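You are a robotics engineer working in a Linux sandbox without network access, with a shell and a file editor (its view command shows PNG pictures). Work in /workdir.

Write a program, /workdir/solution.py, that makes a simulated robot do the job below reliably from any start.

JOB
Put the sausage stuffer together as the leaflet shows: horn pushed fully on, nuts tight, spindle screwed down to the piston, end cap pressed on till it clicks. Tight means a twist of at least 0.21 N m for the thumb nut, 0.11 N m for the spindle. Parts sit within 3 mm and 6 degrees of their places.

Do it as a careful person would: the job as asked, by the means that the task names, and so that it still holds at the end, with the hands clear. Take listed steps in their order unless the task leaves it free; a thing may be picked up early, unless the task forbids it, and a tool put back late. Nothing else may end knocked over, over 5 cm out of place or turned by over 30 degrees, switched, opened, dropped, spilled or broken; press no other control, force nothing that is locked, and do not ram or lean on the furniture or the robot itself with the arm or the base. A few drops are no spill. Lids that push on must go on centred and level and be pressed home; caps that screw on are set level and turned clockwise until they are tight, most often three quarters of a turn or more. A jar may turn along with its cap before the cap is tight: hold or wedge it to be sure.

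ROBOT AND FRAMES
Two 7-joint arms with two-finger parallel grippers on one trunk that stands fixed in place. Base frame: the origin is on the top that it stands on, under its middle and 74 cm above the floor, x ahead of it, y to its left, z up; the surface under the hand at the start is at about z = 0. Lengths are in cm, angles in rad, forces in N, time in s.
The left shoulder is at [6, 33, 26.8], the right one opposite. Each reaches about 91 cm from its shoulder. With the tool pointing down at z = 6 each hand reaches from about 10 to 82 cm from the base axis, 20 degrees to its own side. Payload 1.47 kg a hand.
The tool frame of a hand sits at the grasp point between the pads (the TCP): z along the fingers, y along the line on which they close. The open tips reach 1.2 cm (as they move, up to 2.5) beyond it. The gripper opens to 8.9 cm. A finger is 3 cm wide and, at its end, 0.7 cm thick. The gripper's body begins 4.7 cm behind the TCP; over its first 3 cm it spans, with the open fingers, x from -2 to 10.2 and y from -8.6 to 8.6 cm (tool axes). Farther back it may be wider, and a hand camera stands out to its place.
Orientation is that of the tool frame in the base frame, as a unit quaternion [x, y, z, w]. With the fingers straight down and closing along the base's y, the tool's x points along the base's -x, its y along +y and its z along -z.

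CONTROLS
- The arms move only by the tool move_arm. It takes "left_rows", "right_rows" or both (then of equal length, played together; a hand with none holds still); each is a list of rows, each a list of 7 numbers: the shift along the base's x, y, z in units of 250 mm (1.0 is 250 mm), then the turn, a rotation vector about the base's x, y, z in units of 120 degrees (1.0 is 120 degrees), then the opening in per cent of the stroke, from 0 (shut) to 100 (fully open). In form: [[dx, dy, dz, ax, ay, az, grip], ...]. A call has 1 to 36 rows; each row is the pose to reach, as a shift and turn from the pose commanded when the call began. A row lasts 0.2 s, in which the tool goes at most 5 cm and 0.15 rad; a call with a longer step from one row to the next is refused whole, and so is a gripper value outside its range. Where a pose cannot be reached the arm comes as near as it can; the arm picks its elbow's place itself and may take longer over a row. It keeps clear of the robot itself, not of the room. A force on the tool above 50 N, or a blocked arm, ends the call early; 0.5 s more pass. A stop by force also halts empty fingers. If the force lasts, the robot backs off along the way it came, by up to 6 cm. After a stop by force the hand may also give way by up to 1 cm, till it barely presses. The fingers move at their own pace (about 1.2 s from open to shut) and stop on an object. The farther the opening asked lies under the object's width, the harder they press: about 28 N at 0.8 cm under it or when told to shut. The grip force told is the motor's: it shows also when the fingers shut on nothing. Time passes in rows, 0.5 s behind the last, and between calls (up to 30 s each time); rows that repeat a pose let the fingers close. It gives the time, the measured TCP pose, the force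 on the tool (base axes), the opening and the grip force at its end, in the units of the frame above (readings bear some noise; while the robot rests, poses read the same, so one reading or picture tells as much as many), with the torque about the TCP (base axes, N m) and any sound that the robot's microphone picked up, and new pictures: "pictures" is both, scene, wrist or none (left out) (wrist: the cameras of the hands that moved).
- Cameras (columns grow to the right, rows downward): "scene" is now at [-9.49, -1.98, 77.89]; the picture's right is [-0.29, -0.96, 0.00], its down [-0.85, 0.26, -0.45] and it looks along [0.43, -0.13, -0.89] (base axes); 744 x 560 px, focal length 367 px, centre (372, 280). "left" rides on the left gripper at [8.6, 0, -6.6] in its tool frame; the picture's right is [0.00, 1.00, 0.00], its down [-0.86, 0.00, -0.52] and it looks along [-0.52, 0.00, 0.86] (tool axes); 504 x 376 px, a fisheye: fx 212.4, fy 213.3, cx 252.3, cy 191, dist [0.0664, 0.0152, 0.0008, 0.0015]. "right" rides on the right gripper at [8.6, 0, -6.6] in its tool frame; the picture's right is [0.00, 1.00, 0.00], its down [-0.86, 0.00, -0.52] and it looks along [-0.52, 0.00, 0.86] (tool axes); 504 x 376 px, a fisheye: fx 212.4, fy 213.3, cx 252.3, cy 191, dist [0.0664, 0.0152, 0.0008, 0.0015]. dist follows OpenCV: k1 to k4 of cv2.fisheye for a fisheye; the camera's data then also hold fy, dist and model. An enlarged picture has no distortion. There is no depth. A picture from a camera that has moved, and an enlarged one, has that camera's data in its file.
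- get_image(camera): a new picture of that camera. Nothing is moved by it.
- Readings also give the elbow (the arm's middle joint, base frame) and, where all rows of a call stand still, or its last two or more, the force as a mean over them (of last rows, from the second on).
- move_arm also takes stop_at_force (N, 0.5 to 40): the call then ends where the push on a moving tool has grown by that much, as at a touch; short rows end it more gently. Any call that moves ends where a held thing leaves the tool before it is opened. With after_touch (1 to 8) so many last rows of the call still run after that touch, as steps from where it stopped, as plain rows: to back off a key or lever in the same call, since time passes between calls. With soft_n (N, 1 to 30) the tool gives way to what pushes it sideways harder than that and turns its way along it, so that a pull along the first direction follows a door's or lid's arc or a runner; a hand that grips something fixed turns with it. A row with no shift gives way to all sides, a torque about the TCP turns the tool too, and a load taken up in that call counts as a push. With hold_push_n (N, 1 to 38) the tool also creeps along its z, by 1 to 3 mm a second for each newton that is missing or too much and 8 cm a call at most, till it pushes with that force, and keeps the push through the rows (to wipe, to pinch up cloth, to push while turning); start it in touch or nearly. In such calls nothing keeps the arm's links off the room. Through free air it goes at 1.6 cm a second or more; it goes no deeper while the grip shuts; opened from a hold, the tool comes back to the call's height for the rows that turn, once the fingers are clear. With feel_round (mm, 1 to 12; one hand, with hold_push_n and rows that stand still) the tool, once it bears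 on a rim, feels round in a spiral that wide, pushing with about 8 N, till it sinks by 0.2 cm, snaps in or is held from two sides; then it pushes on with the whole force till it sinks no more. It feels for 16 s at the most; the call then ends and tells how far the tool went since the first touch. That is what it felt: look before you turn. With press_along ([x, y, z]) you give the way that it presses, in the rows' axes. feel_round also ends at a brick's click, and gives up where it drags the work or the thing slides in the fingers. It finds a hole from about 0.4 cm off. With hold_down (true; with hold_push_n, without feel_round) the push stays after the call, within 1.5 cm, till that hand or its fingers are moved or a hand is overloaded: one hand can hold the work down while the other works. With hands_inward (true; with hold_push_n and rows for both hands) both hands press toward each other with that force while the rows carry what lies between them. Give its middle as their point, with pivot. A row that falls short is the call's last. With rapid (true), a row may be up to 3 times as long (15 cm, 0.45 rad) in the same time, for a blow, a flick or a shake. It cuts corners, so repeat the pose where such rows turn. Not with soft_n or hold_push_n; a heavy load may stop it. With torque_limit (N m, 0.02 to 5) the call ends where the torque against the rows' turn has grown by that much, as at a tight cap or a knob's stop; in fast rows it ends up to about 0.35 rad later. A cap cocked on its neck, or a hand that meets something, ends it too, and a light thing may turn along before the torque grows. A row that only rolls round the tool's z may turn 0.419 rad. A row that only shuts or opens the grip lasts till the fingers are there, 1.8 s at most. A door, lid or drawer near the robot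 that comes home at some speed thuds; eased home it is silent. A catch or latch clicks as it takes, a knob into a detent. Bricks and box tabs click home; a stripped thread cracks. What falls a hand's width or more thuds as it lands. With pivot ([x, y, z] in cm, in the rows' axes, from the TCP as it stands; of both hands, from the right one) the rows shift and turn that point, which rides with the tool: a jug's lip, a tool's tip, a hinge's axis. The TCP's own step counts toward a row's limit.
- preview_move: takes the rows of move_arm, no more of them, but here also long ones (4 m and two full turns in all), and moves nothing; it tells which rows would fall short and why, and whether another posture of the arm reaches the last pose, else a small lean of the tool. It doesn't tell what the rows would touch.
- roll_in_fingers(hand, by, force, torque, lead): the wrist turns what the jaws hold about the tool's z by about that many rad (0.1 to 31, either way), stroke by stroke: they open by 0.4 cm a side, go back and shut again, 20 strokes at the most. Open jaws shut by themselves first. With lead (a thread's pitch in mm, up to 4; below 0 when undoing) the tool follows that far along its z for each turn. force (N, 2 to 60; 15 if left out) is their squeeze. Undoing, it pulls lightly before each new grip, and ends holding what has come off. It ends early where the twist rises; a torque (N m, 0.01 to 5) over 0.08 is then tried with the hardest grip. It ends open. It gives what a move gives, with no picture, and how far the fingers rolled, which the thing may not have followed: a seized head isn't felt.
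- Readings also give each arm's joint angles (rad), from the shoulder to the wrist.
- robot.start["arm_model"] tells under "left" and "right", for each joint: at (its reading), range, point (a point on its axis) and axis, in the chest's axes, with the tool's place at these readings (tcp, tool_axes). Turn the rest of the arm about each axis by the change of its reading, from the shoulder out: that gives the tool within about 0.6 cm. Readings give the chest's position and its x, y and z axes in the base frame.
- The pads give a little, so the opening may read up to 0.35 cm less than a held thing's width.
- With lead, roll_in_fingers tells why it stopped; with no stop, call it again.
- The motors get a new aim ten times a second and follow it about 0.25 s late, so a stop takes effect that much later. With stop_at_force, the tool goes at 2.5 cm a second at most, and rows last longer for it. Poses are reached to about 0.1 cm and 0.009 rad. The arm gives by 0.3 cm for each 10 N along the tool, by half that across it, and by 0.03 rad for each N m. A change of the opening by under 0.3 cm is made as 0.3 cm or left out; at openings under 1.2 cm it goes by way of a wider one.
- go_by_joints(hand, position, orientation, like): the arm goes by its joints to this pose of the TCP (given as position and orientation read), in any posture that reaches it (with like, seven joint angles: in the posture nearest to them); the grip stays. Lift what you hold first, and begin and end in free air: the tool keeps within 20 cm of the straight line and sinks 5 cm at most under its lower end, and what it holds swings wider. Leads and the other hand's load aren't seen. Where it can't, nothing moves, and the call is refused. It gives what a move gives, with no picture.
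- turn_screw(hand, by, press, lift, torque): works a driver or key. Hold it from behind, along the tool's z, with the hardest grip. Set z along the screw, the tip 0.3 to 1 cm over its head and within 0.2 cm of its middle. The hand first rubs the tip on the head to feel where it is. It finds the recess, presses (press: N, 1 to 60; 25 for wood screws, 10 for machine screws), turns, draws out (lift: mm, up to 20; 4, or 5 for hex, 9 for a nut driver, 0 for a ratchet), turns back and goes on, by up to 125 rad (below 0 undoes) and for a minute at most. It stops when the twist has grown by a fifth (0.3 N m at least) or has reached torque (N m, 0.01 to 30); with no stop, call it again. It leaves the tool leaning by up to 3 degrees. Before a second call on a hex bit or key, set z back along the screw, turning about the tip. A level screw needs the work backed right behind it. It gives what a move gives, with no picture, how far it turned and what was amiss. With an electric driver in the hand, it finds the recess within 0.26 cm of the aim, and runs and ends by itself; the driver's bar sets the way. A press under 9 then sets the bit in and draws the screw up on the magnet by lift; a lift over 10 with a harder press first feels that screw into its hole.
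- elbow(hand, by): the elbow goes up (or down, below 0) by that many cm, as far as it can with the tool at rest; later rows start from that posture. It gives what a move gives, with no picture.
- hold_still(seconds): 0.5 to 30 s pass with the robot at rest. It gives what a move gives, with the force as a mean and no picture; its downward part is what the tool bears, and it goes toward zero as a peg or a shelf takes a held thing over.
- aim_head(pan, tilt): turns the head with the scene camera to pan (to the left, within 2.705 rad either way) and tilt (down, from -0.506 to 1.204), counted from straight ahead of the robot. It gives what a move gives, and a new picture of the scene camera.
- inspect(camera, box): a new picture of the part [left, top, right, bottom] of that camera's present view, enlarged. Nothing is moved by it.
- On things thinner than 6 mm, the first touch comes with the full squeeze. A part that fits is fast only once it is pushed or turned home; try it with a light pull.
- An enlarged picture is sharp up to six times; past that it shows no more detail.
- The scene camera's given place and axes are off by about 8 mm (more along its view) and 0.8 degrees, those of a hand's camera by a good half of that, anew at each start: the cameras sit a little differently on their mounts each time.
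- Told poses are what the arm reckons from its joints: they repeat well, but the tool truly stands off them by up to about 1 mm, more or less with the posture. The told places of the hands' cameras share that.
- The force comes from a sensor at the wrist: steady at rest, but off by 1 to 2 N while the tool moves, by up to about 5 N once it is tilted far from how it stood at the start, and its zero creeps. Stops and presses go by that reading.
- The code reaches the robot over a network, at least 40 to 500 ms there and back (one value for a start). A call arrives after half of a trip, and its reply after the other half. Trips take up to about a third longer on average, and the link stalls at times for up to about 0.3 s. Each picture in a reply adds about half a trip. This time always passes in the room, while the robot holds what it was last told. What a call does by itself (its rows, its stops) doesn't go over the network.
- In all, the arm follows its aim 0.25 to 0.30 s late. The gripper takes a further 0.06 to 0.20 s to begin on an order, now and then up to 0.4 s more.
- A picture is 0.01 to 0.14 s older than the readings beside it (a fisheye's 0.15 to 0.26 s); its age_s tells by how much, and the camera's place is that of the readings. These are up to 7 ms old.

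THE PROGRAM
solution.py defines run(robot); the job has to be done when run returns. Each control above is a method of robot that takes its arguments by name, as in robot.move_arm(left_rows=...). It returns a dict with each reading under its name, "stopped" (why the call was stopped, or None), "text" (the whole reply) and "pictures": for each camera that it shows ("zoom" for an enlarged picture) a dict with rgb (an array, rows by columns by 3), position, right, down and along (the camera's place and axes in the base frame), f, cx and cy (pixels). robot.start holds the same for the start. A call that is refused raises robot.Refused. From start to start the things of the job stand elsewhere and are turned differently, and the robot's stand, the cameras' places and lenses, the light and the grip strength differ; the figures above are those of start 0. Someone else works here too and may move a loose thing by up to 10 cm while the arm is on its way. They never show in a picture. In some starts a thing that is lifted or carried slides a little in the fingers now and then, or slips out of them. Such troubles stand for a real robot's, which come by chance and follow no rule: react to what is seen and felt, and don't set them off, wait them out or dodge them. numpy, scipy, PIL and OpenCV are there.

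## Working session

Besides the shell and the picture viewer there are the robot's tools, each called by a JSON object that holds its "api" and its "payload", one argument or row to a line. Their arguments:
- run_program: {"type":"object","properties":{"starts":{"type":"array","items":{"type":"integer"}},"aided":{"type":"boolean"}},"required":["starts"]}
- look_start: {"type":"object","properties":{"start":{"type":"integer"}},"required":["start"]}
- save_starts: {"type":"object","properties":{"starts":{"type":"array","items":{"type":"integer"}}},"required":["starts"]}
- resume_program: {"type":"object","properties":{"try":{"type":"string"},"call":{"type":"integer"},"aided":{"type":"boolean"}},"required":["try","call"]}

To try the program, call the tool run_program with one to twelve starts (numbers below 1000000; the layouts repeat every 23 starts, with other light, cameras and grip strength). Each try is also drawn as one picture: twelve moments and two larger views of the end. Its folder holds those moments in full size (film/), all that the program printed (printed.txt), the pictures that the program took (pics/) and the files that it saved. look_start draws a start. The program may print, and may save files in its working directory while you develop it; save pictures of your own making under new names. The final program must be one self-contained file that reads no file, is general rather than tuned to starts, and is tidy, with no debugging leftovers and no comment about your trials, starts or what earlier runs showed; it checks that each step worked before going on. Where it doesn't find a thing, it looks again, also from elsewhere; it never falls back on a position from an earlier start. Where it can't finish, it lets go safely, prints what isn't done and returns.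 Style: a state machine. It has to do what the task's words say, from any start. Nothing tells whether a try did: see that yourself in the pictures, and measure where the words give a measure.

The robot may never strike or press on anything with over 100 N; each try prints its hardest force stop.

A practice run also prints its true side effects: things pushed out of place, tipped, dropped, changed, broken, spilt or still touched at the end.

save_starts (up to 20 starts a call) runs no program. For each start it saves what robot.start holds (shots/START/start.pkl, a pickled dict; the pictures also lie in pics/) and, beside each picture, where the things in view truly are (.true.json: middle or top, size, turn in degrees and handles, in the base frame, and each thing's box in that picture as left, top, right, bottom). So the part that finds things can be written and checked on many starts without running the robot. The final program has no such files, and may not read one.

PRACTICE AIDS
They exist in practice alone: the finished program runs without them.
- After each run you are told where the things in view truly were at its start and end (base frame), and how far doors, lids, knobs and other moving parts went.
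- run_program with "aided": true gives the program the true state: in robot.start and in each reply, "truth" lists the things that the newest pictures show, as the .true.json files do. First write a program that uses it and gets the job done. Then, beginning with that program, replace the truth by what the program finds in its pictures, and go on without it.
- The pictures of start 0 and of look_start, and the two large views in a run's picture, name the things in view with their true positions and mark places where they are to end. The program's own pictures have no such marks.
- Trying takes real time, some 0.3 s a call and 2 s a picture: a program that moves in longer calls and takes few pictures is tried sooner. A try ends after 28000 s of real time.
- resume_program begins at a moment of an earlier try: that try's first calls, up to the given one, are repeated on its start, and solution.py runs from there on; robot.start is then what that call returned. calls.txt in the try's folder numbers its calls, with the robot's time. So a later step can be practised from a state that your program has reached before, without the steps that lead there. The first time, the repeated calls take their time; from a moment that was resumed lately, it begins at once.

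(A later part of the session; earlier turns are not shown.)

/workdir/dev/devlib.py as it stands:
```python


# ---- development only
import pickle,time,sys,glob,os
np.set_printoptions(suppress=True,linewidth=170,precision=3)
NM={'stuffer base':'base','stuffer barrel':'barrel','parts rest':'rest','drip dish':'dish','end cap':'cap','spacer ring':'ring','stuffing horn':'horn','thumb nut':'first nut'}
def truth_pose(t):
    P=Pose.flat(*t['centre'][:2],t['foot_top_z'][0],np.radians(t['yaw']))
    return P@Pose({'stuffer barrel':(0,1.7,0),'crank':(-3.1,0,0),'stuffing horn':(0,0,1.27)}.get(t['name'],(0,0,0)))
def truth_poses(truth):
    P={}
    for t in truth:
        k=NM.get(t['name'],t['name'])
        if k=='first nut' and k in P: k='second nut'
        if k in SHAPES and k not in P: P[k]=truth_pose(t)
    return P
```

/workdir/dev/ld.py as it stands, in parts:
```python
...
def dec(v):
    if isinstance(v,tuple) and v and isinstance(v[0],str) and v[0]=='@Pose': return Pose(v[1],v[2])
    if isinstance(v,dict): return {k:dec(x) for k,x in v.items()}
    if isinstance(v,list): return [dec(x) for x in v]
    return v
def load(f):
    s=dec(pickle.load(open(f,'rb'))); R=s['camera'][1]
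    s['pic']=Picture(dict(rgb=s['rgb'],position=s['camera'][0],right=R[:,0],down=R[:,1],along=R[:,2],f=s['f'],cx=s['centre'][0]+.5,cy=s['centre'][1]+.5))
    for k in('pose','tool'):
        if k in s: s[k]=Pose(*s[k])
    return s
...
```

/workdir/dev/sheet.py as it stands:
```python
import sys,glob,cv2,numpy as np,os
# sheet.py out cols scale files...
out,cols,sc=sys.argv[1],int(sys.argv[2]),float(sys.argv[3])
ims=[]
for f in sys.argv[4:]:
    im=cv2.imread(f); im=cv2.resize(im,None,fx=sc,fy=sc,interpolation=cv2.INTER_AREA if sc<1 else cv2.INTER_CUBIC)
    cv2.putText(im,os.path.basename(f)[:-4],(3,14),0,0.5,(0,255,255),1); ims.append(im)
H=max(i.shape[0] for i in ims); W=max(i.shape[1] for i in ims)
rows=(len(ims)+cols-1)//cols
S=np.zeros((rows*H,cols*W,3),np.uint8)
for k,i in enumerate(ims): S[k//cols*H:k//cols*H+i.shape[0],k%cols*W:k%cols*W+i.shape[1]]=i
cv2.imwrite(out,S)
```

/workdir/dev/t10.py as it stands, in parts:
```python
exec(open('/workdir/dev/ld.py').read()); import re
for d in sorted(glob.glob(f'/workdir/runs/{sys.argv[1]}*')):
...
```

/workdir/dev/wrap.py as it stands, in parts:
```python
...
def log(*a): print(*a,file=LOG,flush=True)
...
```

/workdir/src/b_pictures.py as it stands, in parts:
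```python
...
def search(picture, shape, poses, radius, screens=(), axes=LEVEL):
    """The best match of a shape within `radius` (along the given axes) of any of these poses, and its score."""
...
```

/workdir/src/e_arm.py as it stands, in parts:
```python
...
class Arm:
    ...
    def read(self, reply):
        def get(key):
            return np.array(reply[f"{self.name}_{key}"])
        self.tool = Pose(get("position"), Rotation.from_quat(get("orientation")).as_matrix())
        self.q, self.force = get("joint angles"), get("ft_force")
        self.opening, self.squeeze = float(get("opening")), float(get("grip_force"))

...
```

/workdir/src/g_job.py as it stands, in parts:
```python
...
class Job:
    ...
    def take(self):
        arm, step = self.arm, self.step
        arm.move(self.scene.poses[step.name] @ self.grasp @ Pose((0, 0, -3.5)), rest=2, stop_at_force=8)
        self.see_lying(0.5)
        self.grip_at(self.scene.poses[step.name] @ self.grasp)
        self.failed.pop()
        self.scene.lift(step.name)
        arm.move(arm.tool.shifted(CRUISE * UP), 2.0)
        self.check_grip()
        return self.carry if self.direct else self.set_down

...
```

```bash
cd /workdir; sed -n '/piston approach/,/crossbar approach/p' runs/033_start123/log.txt | cut -c1-200 | head -70
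```

```text
#198 t=278 real=397 piston approach left
   #205 see_lying sup 0.68 d [ 0.02 -0.04  0.  ] [0. 0. 0.] at [ 29.81 -13.39   0.  ] 76.0
#205 t=287 real=405 piston take left
   #206 move_arm left stop_at_force=8.0 ->  [ 29.83 -13.33   8.93] F [-0.2, 0.1, -0.5] M [-0.02, -0.04, 0.02] open 3.26 0.0
   #207 see_lying sup 0.01 d [-0.14 -0.2   0.  ] [0. 0. 0.] at [ 29.97 -13.58   0.  ] 76.0
   TROUBLE it isn't where it was
#207 t=292 real=410 piston recover left
#209 t=295 real=412 piston approach left
#209 t=295 real=412 piston survey left
#220 t=301 real=424 piston approach left
   #228 see_lying sup 0.76 d [ 0.11 -0.07  0.  ] [0. 0. 0.] at [ 21.7  -13.71   0.  ] 74.0
#228 t=314 real=433 piston take right
   #229 move_arm right stop_at_force=8.0 ->  [ 21.62 -13.68   8.93] F [0.3, -0.4, -0.2] M [0.06, 0.06, -0.02] open 3.18 0.1
   #230 see_lying sup 0.86 d [ 0.01 -0.03  0.  ] [0. 0. 0.] at [ 21.73 -13.71   0.  ] 74.0
   #231 move_arm right stop_at_force=8.0 ->  [ 21.78 -13.72   5.39] F [0.9, -0.1, 0.4] M [0.02, 0.15, -0.02] open 3.18 0.1
#233 t=325 real=443 piston carry right
#237 t=333 real=451 piston align right
   #240 see_load sup 0.47 d [ 0.06  0.01 -0.  ] [ 0.1  2.2 -0. ] at [20.79 10.2  19.52] -136.0
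   #241 see_load sup 0.68 d [ 0.21  0.03 -0.18] [0.  1.6 0. ] at [20.91 10.28 19.7 ] -137.8
   #242 see_seat sup 0.84 d [ 0.03 -0.02 -0.01] [0. 0. 0.] at [20.69 10.21 11.  ] 117.9
#245 t=340 real=462 piston insert right
   #246 move_arm right stop_at_force=10.0 soft_n=1.5 ->  row 17 (right hand): force [20.64 10.25 13.16] F [0.7, -0.2, 1.3] M [-0.03, 0.08, -0.02] open 1.78 28.0
   #247 move_arm right  ->  [20.65 10.3  13.15] F [0.7, 0.3, 2.5] M [0.06, 0.12, -0.01] open 1.78 27.7
   #248 move_arm right  ->  [20.64 10.28 13.16] F [0.4, -1.0, 5.1] M [0.04, 0.14, -0.01] open 1.78 27.6
   #249 move_arm right  ->  [20.65 10.29 13.16] F [0.0, -2.2, 7.2] M [0.0, 0.17, 0.0] open 1.78 27.8
   #250 move_arm right  ->  [20.66 10.31 13.16] F [-0.3, -1.5, 10.2] M [-0.09, 0.19, 0.0] open 1.78 27.8
   #251 move_arm right  ->  [20.66 10.32 13.16] F [-0.7, -2.6, 12.2] M [-0.12, 0.2, -0.02] open 1.78 27.2
   #252 move_arm right  ->  [20.66 10.3  13.16] F [0.6, 0.2, 1.3] M [0.0, 0.11, -0.01] open 1.78 27.8
   #254 see_load sup 0.69 d [ 0.03  0.03 -0.07] [-0.   0.2  0.1] at [20.68 10.27 11.13] -96.7
   TROUBLE it sticks 0.2 cm short
#254 t=352 real=483 piston recover right
   #255 move_arm right soft_n=1.5 ->  [20.66 10.37 16.69] F [0.9, 0.0, -0.4] M [0.0, 0.16, -0.02] open 1.78 27.8
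#256 t=357 real=490 piston carry right
#257 t=358 real=491 piston align right
   #260 see_load sup 0.57 d [-0.02  0.    0.01] [ 0.   0.4 -0. ] at [20.52 10.17 19.35] -117.4
   #261 see_load sup 0.64 d [-0.1   0.01  0.09] [ 0.   0.8 -0.1] at [20.47 10.11 19.26] -111.6
   #262 see_seat sup 0.84 d [-0.02  0.06 -0.02] [0. 0. 0.] at [20.65 10.17 10.98] 117.9
#264 t=364 real=501 piston insert right
   #265 move_arm right stop_at_force=10.0 soft_n=1.5 ->  row 17 (right hand): force [20.67 10.22 13.14] F [0.8, -0.3, 1.6] M [0.05, 0.08, -0.01] open 1.78 27.7
   #266 move_arm right  ->  [20.66 10.25 13.14] F [0.5, -0.5, 3.1] M [0.03, 0.12, -0.02] open 1.78 28.3
   #267 move_arm right  ->  [20.67 10.26 13.14] F [0.1, -1.6, 5.2] M [-0.01, 0.12, -0.01] open 1.78 27.7
   #268 move_arm right  ->  [20.69 10.28 13.16] F [0.0, -2.2, 7.1] M [-0.02, 0.16, -0.02] open 1.78 27.5
   #269 move_arm right  ->  [20.69 10.29 13.16] F [-0.7, -2.9, 10.4] M [-0.08, 0.16, -0.02] open 1.78 27.7
   #270 move_arm right  ->  [20.69 10.28 13.16] F [0.5, -1.4, 11.0] M [-0.08, 0.13, -0.02] open 1.78 28.2
   #271 move_arm right  ->  [20.69 10.29 13.16] F [0.2, -2.1, 13.0] M [-0.12, 0.13, -0.02] open 1.78 27.8
   #272 move_arm right  ->  [20.69 10.27 13.17] F [0.0, -0.8, 1.0] M [0.07, 0.04, -0.03] open 1.78 27.9
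   #274 see_load sup 0.67 d [ 0.01 -0.    0.  ] [-0.   0.2  0.1] at [20.65 10.25 11.07] -122.2
   TROUBLE it sticks 0.2 cm short
#274 t=376 real=523 piston recover right
   #275 move_arm right soft_n=1.5 ->  [20.66 10.3  16.64] F [0.6, -0.3, -0.5] M [0.04, 0.11, -0.03] open 1.78 27.7
#276 t=381 real=529 piston carry right
#277 t=382 real=530 piston align right
   #280 see_load sup 0.65 d [-0.01 -0.03  0.  ] [-0.   0.4  0. ] at [20.46 10.05 19.35] -126.8
   #281 see_seat sup 0.84 d [-0.    0.01  0.  ] [ 0.  0. -0.] at [20.64 10.16 10.98] 117.9
#284 t=388 real=537 piston insert right
   #285 move_arm right stop_at_force=10.0 soft_n=1.5 ->  row 18 (right hand): force [20.63 10.27 13.16] F [1.0, -0.2, 1.1] M [-0.01, 0.1, -0.02] open 1.78 28.0
   #286 move_arm right  ->  [20.63 10.31 13.16] F [0.6, -0.2, 2.7] M [0.07, 0.14, -0.01] open 1.78 27.8
   #287 move_arm right  ->  [20.64 10.31 13.16] F [0.2, -1.4, 4.9] M [0.04, 0.14, 0.0] open 1.78 27.9
   #288 move_arm right  ->  [20.67 10.32 13.16] F [0.0, -2.3, 7.2] M [0.01, 0.18, 0.0] open 1.78 27.9
   #289 move_arm right  ->  [20.68 10.31 13.15] F [-0.2, -1.4, 8.2] M [-0.02, 0.21, 0.0] open 1.78 27.9
   #290 move_arm right  ->  [20.67 10.33 13.15] F [0.5, -3.0, 11.9] M [-0.06, 0.19, 0.01] open 1.78 28.1
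   #291 move_arm right  ->  [20.67 10.32 13.16] F [0.5, -0.3, 1.1] M [0.09, 0.11, -0.02] open 1.78 28.2
   #293 see_load sup 0.61 d [0.01 0.01 0.  ] [-0.   0.3  0.1] at [20.63 10.24 11.06] -110.4
   TROUBLE it sticks 0.2 cm short
#293 t=400 real=557 piston recover right
   #294 move_arm right soft_n=1.5 ->  [20.65 10.35 16.67] F [0.3, -0.1, -0.4] M [0.02, 0.07, -0.02] open 1.78 27.9
#295 t=405 real=563 piston carry right
#296 t=406 real=564 piston align right
   #299 see_load sup 0.66 d [ 0.02 -0.   -0.06] [ 0.   0.3 -0.1] at [20.5  10.08 19.41] -131.4
   #300 see_seat sup 0.86 d [ 0.02  0.01 -0.01] [0. 0. 0.] at [20.63 10.17 10.98] 117.9
```

```bash
cd /workdir; ls runs/033_start122 | grep -E "v04[3-6]"; ls runs/033_start123 | grep -E "v02[3-5]"; python dev/sheet.py pics/s.png 3 1 runs/033_start122/v044[12]* runs/033_start122/v0458* runs/033_start123/v024[01]* runs/033_start123/v0254*
```

```text
v0431_crank_see_lying.jpg
v0433_crank_see_lying.jpg
v0441_crank_see_load.jpg
v0442_crank_see_seat.jpg
v0455_crank_see_load.jpg
v0458_crank_see_on_seat.jpg
v0461_crank_see_on_seat.jpg
v0230_piston_see_lying.jpg
v0240_piston_see_load.jpg
v0241_piston_see_load.jpg
v0242_piston_see_seat.jpg
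v0254_piston_see_load.jpg
```

View /workdir/pics/s.png

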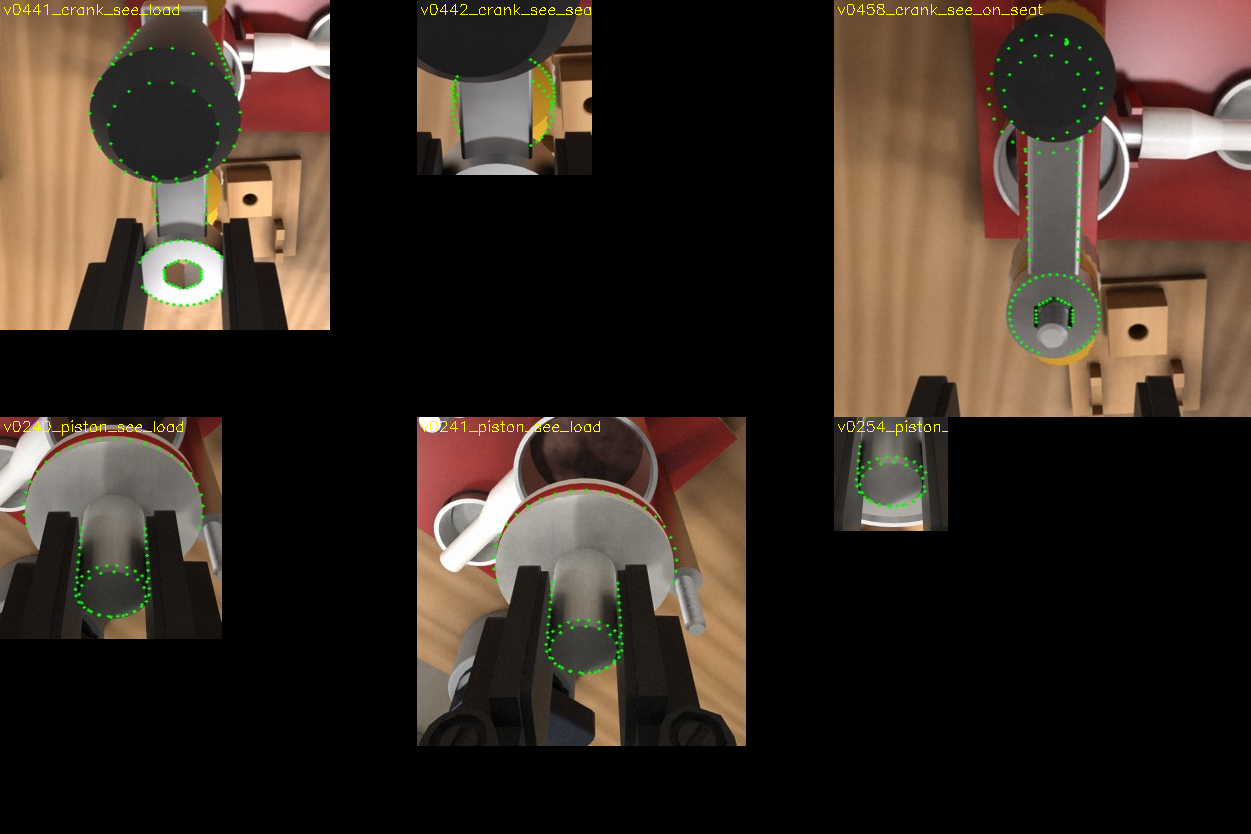

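```bash
cd /workdir; cat > dev/t15.py <<'EOF'
import re,sys
exec(open('/workdir/dev/ld.py').read())
for d in sorted(glob.glob('/workdir/runs/03[03]_start*')):
    L=open(d+'/log.txt').read().split('\n'); out=[]; on=False; mx=0
    for l in L:
        m=re.match(r'#(\d+) t=\S+ real=\S+ (.*) (\w+) (\w*)$',l)
        if m:
            on=m.group(2)=='horn'
            if on and m.group(3) in('carry','set_down'):
                try:
                    ck=dec(pickle.load(open(f'{d}/ck{int(m.group(1)):04d}.pkl','rb'))); g=ck['job']['grasp']; z=g.R[:,2]
                    out.append(f"{m.group(3)}(pitch {z[1]:.2f} roll {z[0]:.2f})")
                except Exception as e: pass
        elif on:
            if 'see_load' in l: out.append('L'+re.search(r'sup (\S+) d (\[.*?\]) (\[.*?\])',l).group(0)[4:].replace('  ',' ').replace('[ ','['))
            if 'TROUBLE' in l: out.append('!'+l.strip()[8:40])
    print(d[-3:],' '.join(out)[:330])
EOF
python dev/t15.py
```

```text
100 
101 carry(pitch -0.20 roll 0.34)
102 carry(pitch -0.20 roll 0.55)
103 carry(pitch -0.20 roll 0.34)
104 carry(pitch -0.20 roll 0.34)
105 carry(pitch 0.34 roll 0.32)
106 
107 
108 
109 carry(pitch 0.34 roll 0.32)
110 set_down(pitch -0.48 roll -0.00) L0.88 d [0.02 -0.04 0. ] [0. -0.3 -0.1] carry(pitch 0.00 roll 0.00)
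111 carry(pitch -0.20 roll 0.34)
112 
113 carry(pitch 0.34 roll 0.32) L0.33 d [0.  -0.02 0. ] [-0.  0.6 -0.6] L0.60 d [0.56 0.12 -1.29] [-0.1 16.6 -0.7] !the right hand is 0.6 cm off its carry(pitch 0.34 roll 0.32) set_down(pitch 0.34 roll 0.32) L0.55 d [0.  -0.11 0.1 ] [0. -0.7 1.2] L0.80 d [-0.22 -0.07 0.41] [-0.2 -8.8 2. ] carry(pitch 0.00 roll 0.00) !the other hand 
114 set_down(pitch -0.20 roll 0.34) L0.77 d [-0.19 0.01 -0.12] [-0.  1.  0.8] carry(pitch 0.00 roll 0.00) L0.95 d [0.07 -0.07 0.12] [-0. -0.5 -0.1] L0.50 d [0.11 -0.01 -0.14] [-0. -1.2 -0.3] L0.90 d [0.77 -0.01 -0.04] [-0. -1.2 -0.4]
115 carry(pitch 0.34 roll 0.32) L0.38 d [0.03 -0.05 -0.07] [0. -0.1 1.6] L0.68 d [-0.57 -0.02 0.55] [-0.1 -3.1 1.9] !the right hand is 0.0 cm off its !it isn't where it was !it isn't where it was !it isn't where it was !it isn't where it was !it isn't where it was
116 carry(pitch 0.34 roll 0.32) L0.25 d [-0.06 -0.01 -0. ] [-0. -1. -0.4] L0.49 d [-1.4  0.01 0.21] [0. 16.7 0.2] L0.45 d [-0.22 -0.02 -0.01] [-0.  1.8 -0.4] L0.71 d [-0.63 -0.02 1.48] [0. 1.5 2.3]
117 
118 carry(pitch 0.34 roll 0.32) L0.32 d [0.02 -0.06 -0.08] [0. 1.3 1. ] L0.45 d [-0.73 0.01 -0.49] [-0.1 18.5 -0.6] !it doesn't show in the fingers carry(pitch 0.34 roll 0.32) L0.35 d [-0.04 -0.07 -0. ] [0. 0.5 1.3] L0.59 d [-0.6 -0.13 -0.63] [0.3 19.2 2.1] L0.25 d [-0.04 0.  -0.09] [-0.  0.2 -0.4] L0.44 d [0.27 -0.01 0.35] [-0. -2.
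119 !the hand doesn't get down to it: carry(pitch 0.34 roll 0.32) L0.84 d [-0.08 0.06 0.1 ] [0. 0.6 1. ] L0.32 d [0.07 0.06 0. ] [-0.  0.5 -0.5] L0.65 d [0.68 0.06 0.24] [0. 0.8 0.6]
120 carry(pitch -0.20 roll 0.34) L0.45 d [-0.14 0.03 0.13] [-0.  0.5 0.9] L0.84 d [-0.46 0.04 -0.1 ] [-0. -0.1 0.6] L0.76 d [0.  -0.02 -0.06] [0.  0.4 -0. ]
121 carry(pitch 0.34 roll 0.32) L0.65 d [-0.04 -0.03 -0.01] [0. -0.3 3.2] L0.36 d [0.07 -0.01 0.08] [0. 0. 0.4] L0.93 d [0.82 0.01 0.31] [0. -0.  1.2]
122 carry(pitch -0.20 roll 0.34) L0.85 d [-0.03 -0.  0.06] [-0.  0.  0.4] L0.84 d [-0.  0.04 -0. ] [-0. -0.2 0.8]
123 set_down(pitch -0.34 roll 0.32) L0.87 d [0.  0.04 0.05] [0. -0.6 -0.1] carry(pitch 0.00 roll 0.00) L0.85 d [-0.02 0.02 0.02] [0.  0.3 -0.1] L0.47 d [-0.21 0.02 -0.14] [0. -1.8 -0.4] L0.87 d [0.69 0.  0.03] [0. -1.5 -0.2]
```

```bash
cd /workdir; grep -n -i -B4 -A3 "don't hold\|left the\|leaves\|thud" runs/03[03]_start*/log.txt | cut -c1-230 | sed 's/runs.03._start//; s/.log.txt//' | head -70
```

```text
100-8-#51 t=75 real=66 dish take left
100-9-   #52 move_arm left stop_at_force=8 ->  [ 17.54 -14.35   6.85] F [0.0, 0.2, -0.3] M [-0.03, 0.01, 0.0] open 7.2 0.0
100-10-   #53 see_lying sup 0.90 d [0.04 0.04 0.  ] [0. 0. 0.] at [ 17.48 -14.36   0.  ] 107.0
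100-11-   #54 move_arm left stop_at_force=8 ->  [ 17.48 -14.39   3.34] F [-0.1, 0.1, -0.1] M [-0.02, -0.01, 0.0] open 7.2 0.2
100:12:   #56 move_arm left  ->  row 7 (left hand): the held thing left the tool [ 17.48 -14.39  16.31] F [-0.1, -0.3, 0.0] M [0.03, -0.01, 0.0] open 4.61 0.1
100:13:   TROUBLE the fingers don't hold it (they are 4.6 cm apart)
100-14-#56 t=89 real=74 dish recover left
100-15-#58 t=92 real=76 dish approach left
100-16-#58 t=92 real=76 dish survey left
--
115-69-#136 t=198 real=233 horn align right
115-70-   #139 see_load sup 0.38 d [ 0.03 -0.05 -0.07] [ 0.  -0.1  1.6] at [22.32 -6.42  5.69] -0.4
115-71-   #140 see_load sup 0.68 d [-0.57 -0.02  0.55] [-0.1 -3.1  1.9] at [23.1  -6.4   5.32] 0.2
115-72-   #141 see_seat sup 0.86 d [0.14 0.   0.05] [0.  0.  0.3] at [25.32 -6.55  5.18] -90.7
115:73:   #142 move_arm right  ->  row 3 (right hand): the held thing left the tool [24.88 -6.55  7.93] F [0.4, -0.1, 0.2] M [0.01, 0.07, 0.0] open 0.0 22.5
115:74:   TROUBLE the right hand is 0.0 cm off its aim: stopped in row 3 (right hand): the held thing left the tool; the commanded pose is now the measured one
115-75-#142 t=204 real=248 horn recover right
115-76-#146 t=210 real=256 horn approach right
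115-77-#146 t=210 real=256 horn survey right
--
120-124-   #241 move_arm left stop_at_force=8.0 ->  [  4.16 -16.72   9.03] F [0.4, 0.0, -0.2] M [-0.03, 0.05, 0.01] open 3.24 0.2
120-125-   #242 see_lying sup 0.86 d [0.   0.02 0.  ] [0. 0. 0.] at [  3.9  -16.49   0.  ] -29.0
120-126-   #243 move_arm left stop_at_force=8.0 ->  [  3.67 -16.31   5.63] F [0.5, -0.1, 0.0] M [0.0, 0.05, 0.01] open 3.24 0.0
120-127-#245 t=395 real=506 piston set_down left
120:128:   #246 go_by_joints left position=[ 16.53 -14.71  22.24] like=[ 0.8   0.3   0.59  1.71 -0.07  1.41 -1.94] orientation=[ 0.11  0.99  0.1  -0.08] -> stopped (left hand): the held thing left the tool [ 
120:129:   TROUBLE the left arm left its route: stopped (left hand): the held thing left the tool; the commanded pose is now the measured one
120-130-#246 t=398 real=509 piston recover left
120-131-#248 t=401 real=511 piston approach left
120-132-#248 t=401 real=511 piston survey left
```

```bash
cd /workdir; cat runs/033_start115/printed.txt | head -20; grep -n -i "slid\|slip\|thud\|left the" runs/03[03]_start*/calls.txt | head; ls runs/033_start115 | grep -v "^[vp]0\|^ck" 
```

```text
horn: the right hand is 0.0 cm off its aim: stopped in row 3 (right hand): the held thing left the tool; the commanded pose is now the measured one
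horn: it isn't where it was
horn: it isn't where it was
horn: it isn't where it was
horn: it isn't where it was
horn: it isn't where it was
Not done: horn, piston, crossbar, first nut, second nut, spindle, ring, crank, cap
calls 236 t 308.3 real 368
calls.txt
film
film.png
log.txt
m0012.pkl
m0158.pkl
m0175.pkl
m0192.pkl
m0210.pkl
m0227.pkl
pics
printed.txt
solution.py
start.pkl
```

```bash
cd /workdir; cat > dev/t16.py <<'EOF'
import re,sys,glob,collections,numpy as np
R=collections.defaultdict(list)
for d in sorted(glob.glob(f'/workdir/runs/{sys.argv[1]}_start*')):
    step=''
    for l in open(d+'/log.txt'):
        m=re.match(r'#(\d+) t=\S+ real=\S+ (.*) (\w+) (\w*)$',l)
        if m: step,state=m.group(2),m.group(3)
        m=re.search(r'#(\d+) (\w+) sup (\S+) d \[(.*?)\]',l)
        if m: v=np.array(m.group(4).split(),float); R[m.group(2),step].append((float(m.group(3)),np.hypot(*v[:2]),v[2],d[-3:]+':'+m.group(1)))
for k in sorted(R,key=lambda k:k[0]):
    if len(sys.argv)>2 and k[0] not in sys.argv[2:]: continue
    a=np.array([r[:3] for r in R[k]]); w=min(R[k])
    print(f"{k[0]:12s}{k[1]:11s} n={len(a):2d} sup",np.percentile(a[:,0],[0,15,50]).round(2),'dxy',np.percentile(a[:,1],[50,85,100]).round(2),'dz',np.percentile(a[:,2],[0,50,100]).round(2),w[3])
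EOF
python dev/t16.py 033 see_seat see_on_seat see_lying turn_spindle_frame
```

```text
see_lying   dish        n=30 sup [0.04 0.77 0.8 ] dxy [0.08 0.16 0.51] dz [0. 0. 0.] 117:194
see_lying   barrel      n=20 sup [0.71 0.72 0.79] dxy [0.04 0.1  0.15] dz [0. 0. 0.] 119:74
see_lying   horn        n=33 sup [0.25 0.77 0.93] dxy [0.09 0.49 1.63] dz [-0.46  0.    0.  ] 115:198
see_lying   piston      n=24 sup [0.01 0.69 0.8 ] dxy [0.04 0.13 0.24] dz [0. 0. 0.] 123:207
see_lying   crossbar    n=18 sup [0.67 0.74 0.8 ] dxy [0.06 0.11 0.15] dz [0. 0. 0.] 121:231
see_lying   first nut   n=24 sup [0.83 0.89 0.93] dxy [0.04 0.14 0.17] dz [0. 0. 0.] 120:314
see_lying   second nut  n=18 sup [0.76 0.95 0.98] dxy [0.05 0.09 0.1 ] dz [0. 0. 0.] 120:367
see_lying   spindle     n=16 sup [0.74 0.79 0.83] dxy [0.06 0.15 0.3 ] dz [0. 0. 0.] 114:379
see_lying   ring        n=26 sup [0.17 0.89 0.96] dxy [0.04 0.1  0.46] dz [0. 0. 0.] 116:469
see_lying   crank       n=26 sup [0.42 0.5  0.79] dxy [0.06 0.21 0.29] dz [0. 0. 0.] 122:480
see_lying   cap         n=18 sup [0.72 0.76 0.82] dxy [0.06 0.14 0.19] dz [0. 0. 0.] 123:570
see_on_seat dish        n=10 sup [0.89 0.94 0.96] dxy [0.06 0.09 0.11] dz [-0.09 -0.04 -0.02] 115:72
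see_on_seat barrel      n=10 sup [0.74 0.76 0.8 ] dxy [0.05 0.07 0.09] dz [-0.06 -0.04 -0.01] 120:140
see_on_seat horn        n=10 sup [0.64 0.84 0.91] dxy [0.15 0.31 1.03] dz [-0.11 -0.    0.08] 118:276
see_on_seat piston      n= 8 sup [0.75 0.77 0.83] dxy [0.07 0.1  0.11] dz [-0.11 -0.02  0.07] 118:358
see_on_seat crossbar    n= 8 sup [0.69 0.75 0.77] dxy [0.05 0.09 0.1 ] dz [-0.14 -0.1  -0.01] 114:264
see_on_seat first nut   n=32 sup [0.79 0.88 0.92] dxy [0.03 0.07 0.09] dz [-0.12  0.04  0.26] 114:336
see_on_seat second nut  n=32 sup [0.82 0.85 0.92] dxy [0.05 0.12 0.16] dz [-0.07  0.06  0.27] 120:426
see_on_seat spindle     n=32 sup [0.77 0.83 0.88] dxy [0.08 0.11 0.17] dz [-0.22 -0.02  0.2 ] 114:414
see_on_seat ring        n= 8 sup [0.65 0.78 0.84] dxy [0.04 0.05 0.07] dz [-0.17 -0.1  -0.02] 114:463
see_on_seat crank       n= 9 sup [0.31 0.38 0.57] dxy [0.05 0.14 0.24] dz [-2.09 -0.14  0.06] 122:458
see_on_seat cap         n= 7 sup [0.77 0.78 0.86] dxy [0.07 0.09 0.09] dz [-0.07 -0.01  0.07] 119:537
see_seat    dish        n=10 sup [0.42 0.6  0.74] dxy [0.08 0.12 0.14] dz [ 0.   -0.    0.01] 120:94
see_seat    barrel      n=10 sup [0.63 0.67 0.72] dxy [0.08 0.11 0.16] dz [-0.01  0.    0.02] 114:92
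see_seat    horn        n=10 sup [0.71 0.83 0.86] dxy [0.12 0.14 0.27] dz [-0.02  0.    0.06] 120:183
see_seat    piston      n=12 sup [0.71 0.8  0.84] dxy [0.09 0.14 0.19] dz [-0.02 -0.01  0.  ] 119:245
see_seat    crossbar    n= 8 sup [0.85 0.86 0.96] dxy [0.05 0.06 0.08] dz [-0.01  0.    0.  ] 121:240
see_seat    first nut   n= 8 sup [0.49 0.55 0.62] dxy [0.06 0.08 0.09] dz [0. 0. 0.] 116:339
see_seat    second nut  n= 8 sup [0.49 0.5  0.57] dxy [0.19 0.22 0.27] dz [-0.01  0.    0.  ] 116:380
see_seat    spindle     n= 8 sup [0.53 0.59 0.61] dxy [0.11 0.15 0.24] dz [ 0.   -0.    0.01] 116:435
see_seat    ring        n= 8 sup [0.78 0.79 0.81] dxy [0.08 0.11 0.14] dz [0. 0. 0.] 114:456
see_seat    crank       n= 9 sup [0.44 0.48 0.6 ] dxy [0.07 0.19 0.51] dz [0. 0. 0.] 119:433
see_seat    cap         n= 7 sup [0.57 0.58 0.61] dxy [0.07 0.14 0.17] dz [-0.02 -0.01  0.  ] 120:578
turn_spindle_framespindle     n= 8 sup [0.52 0.56 0.64] dxy [0.08 0.13 0.16] dz [0. 0. 0.] 118:523
```

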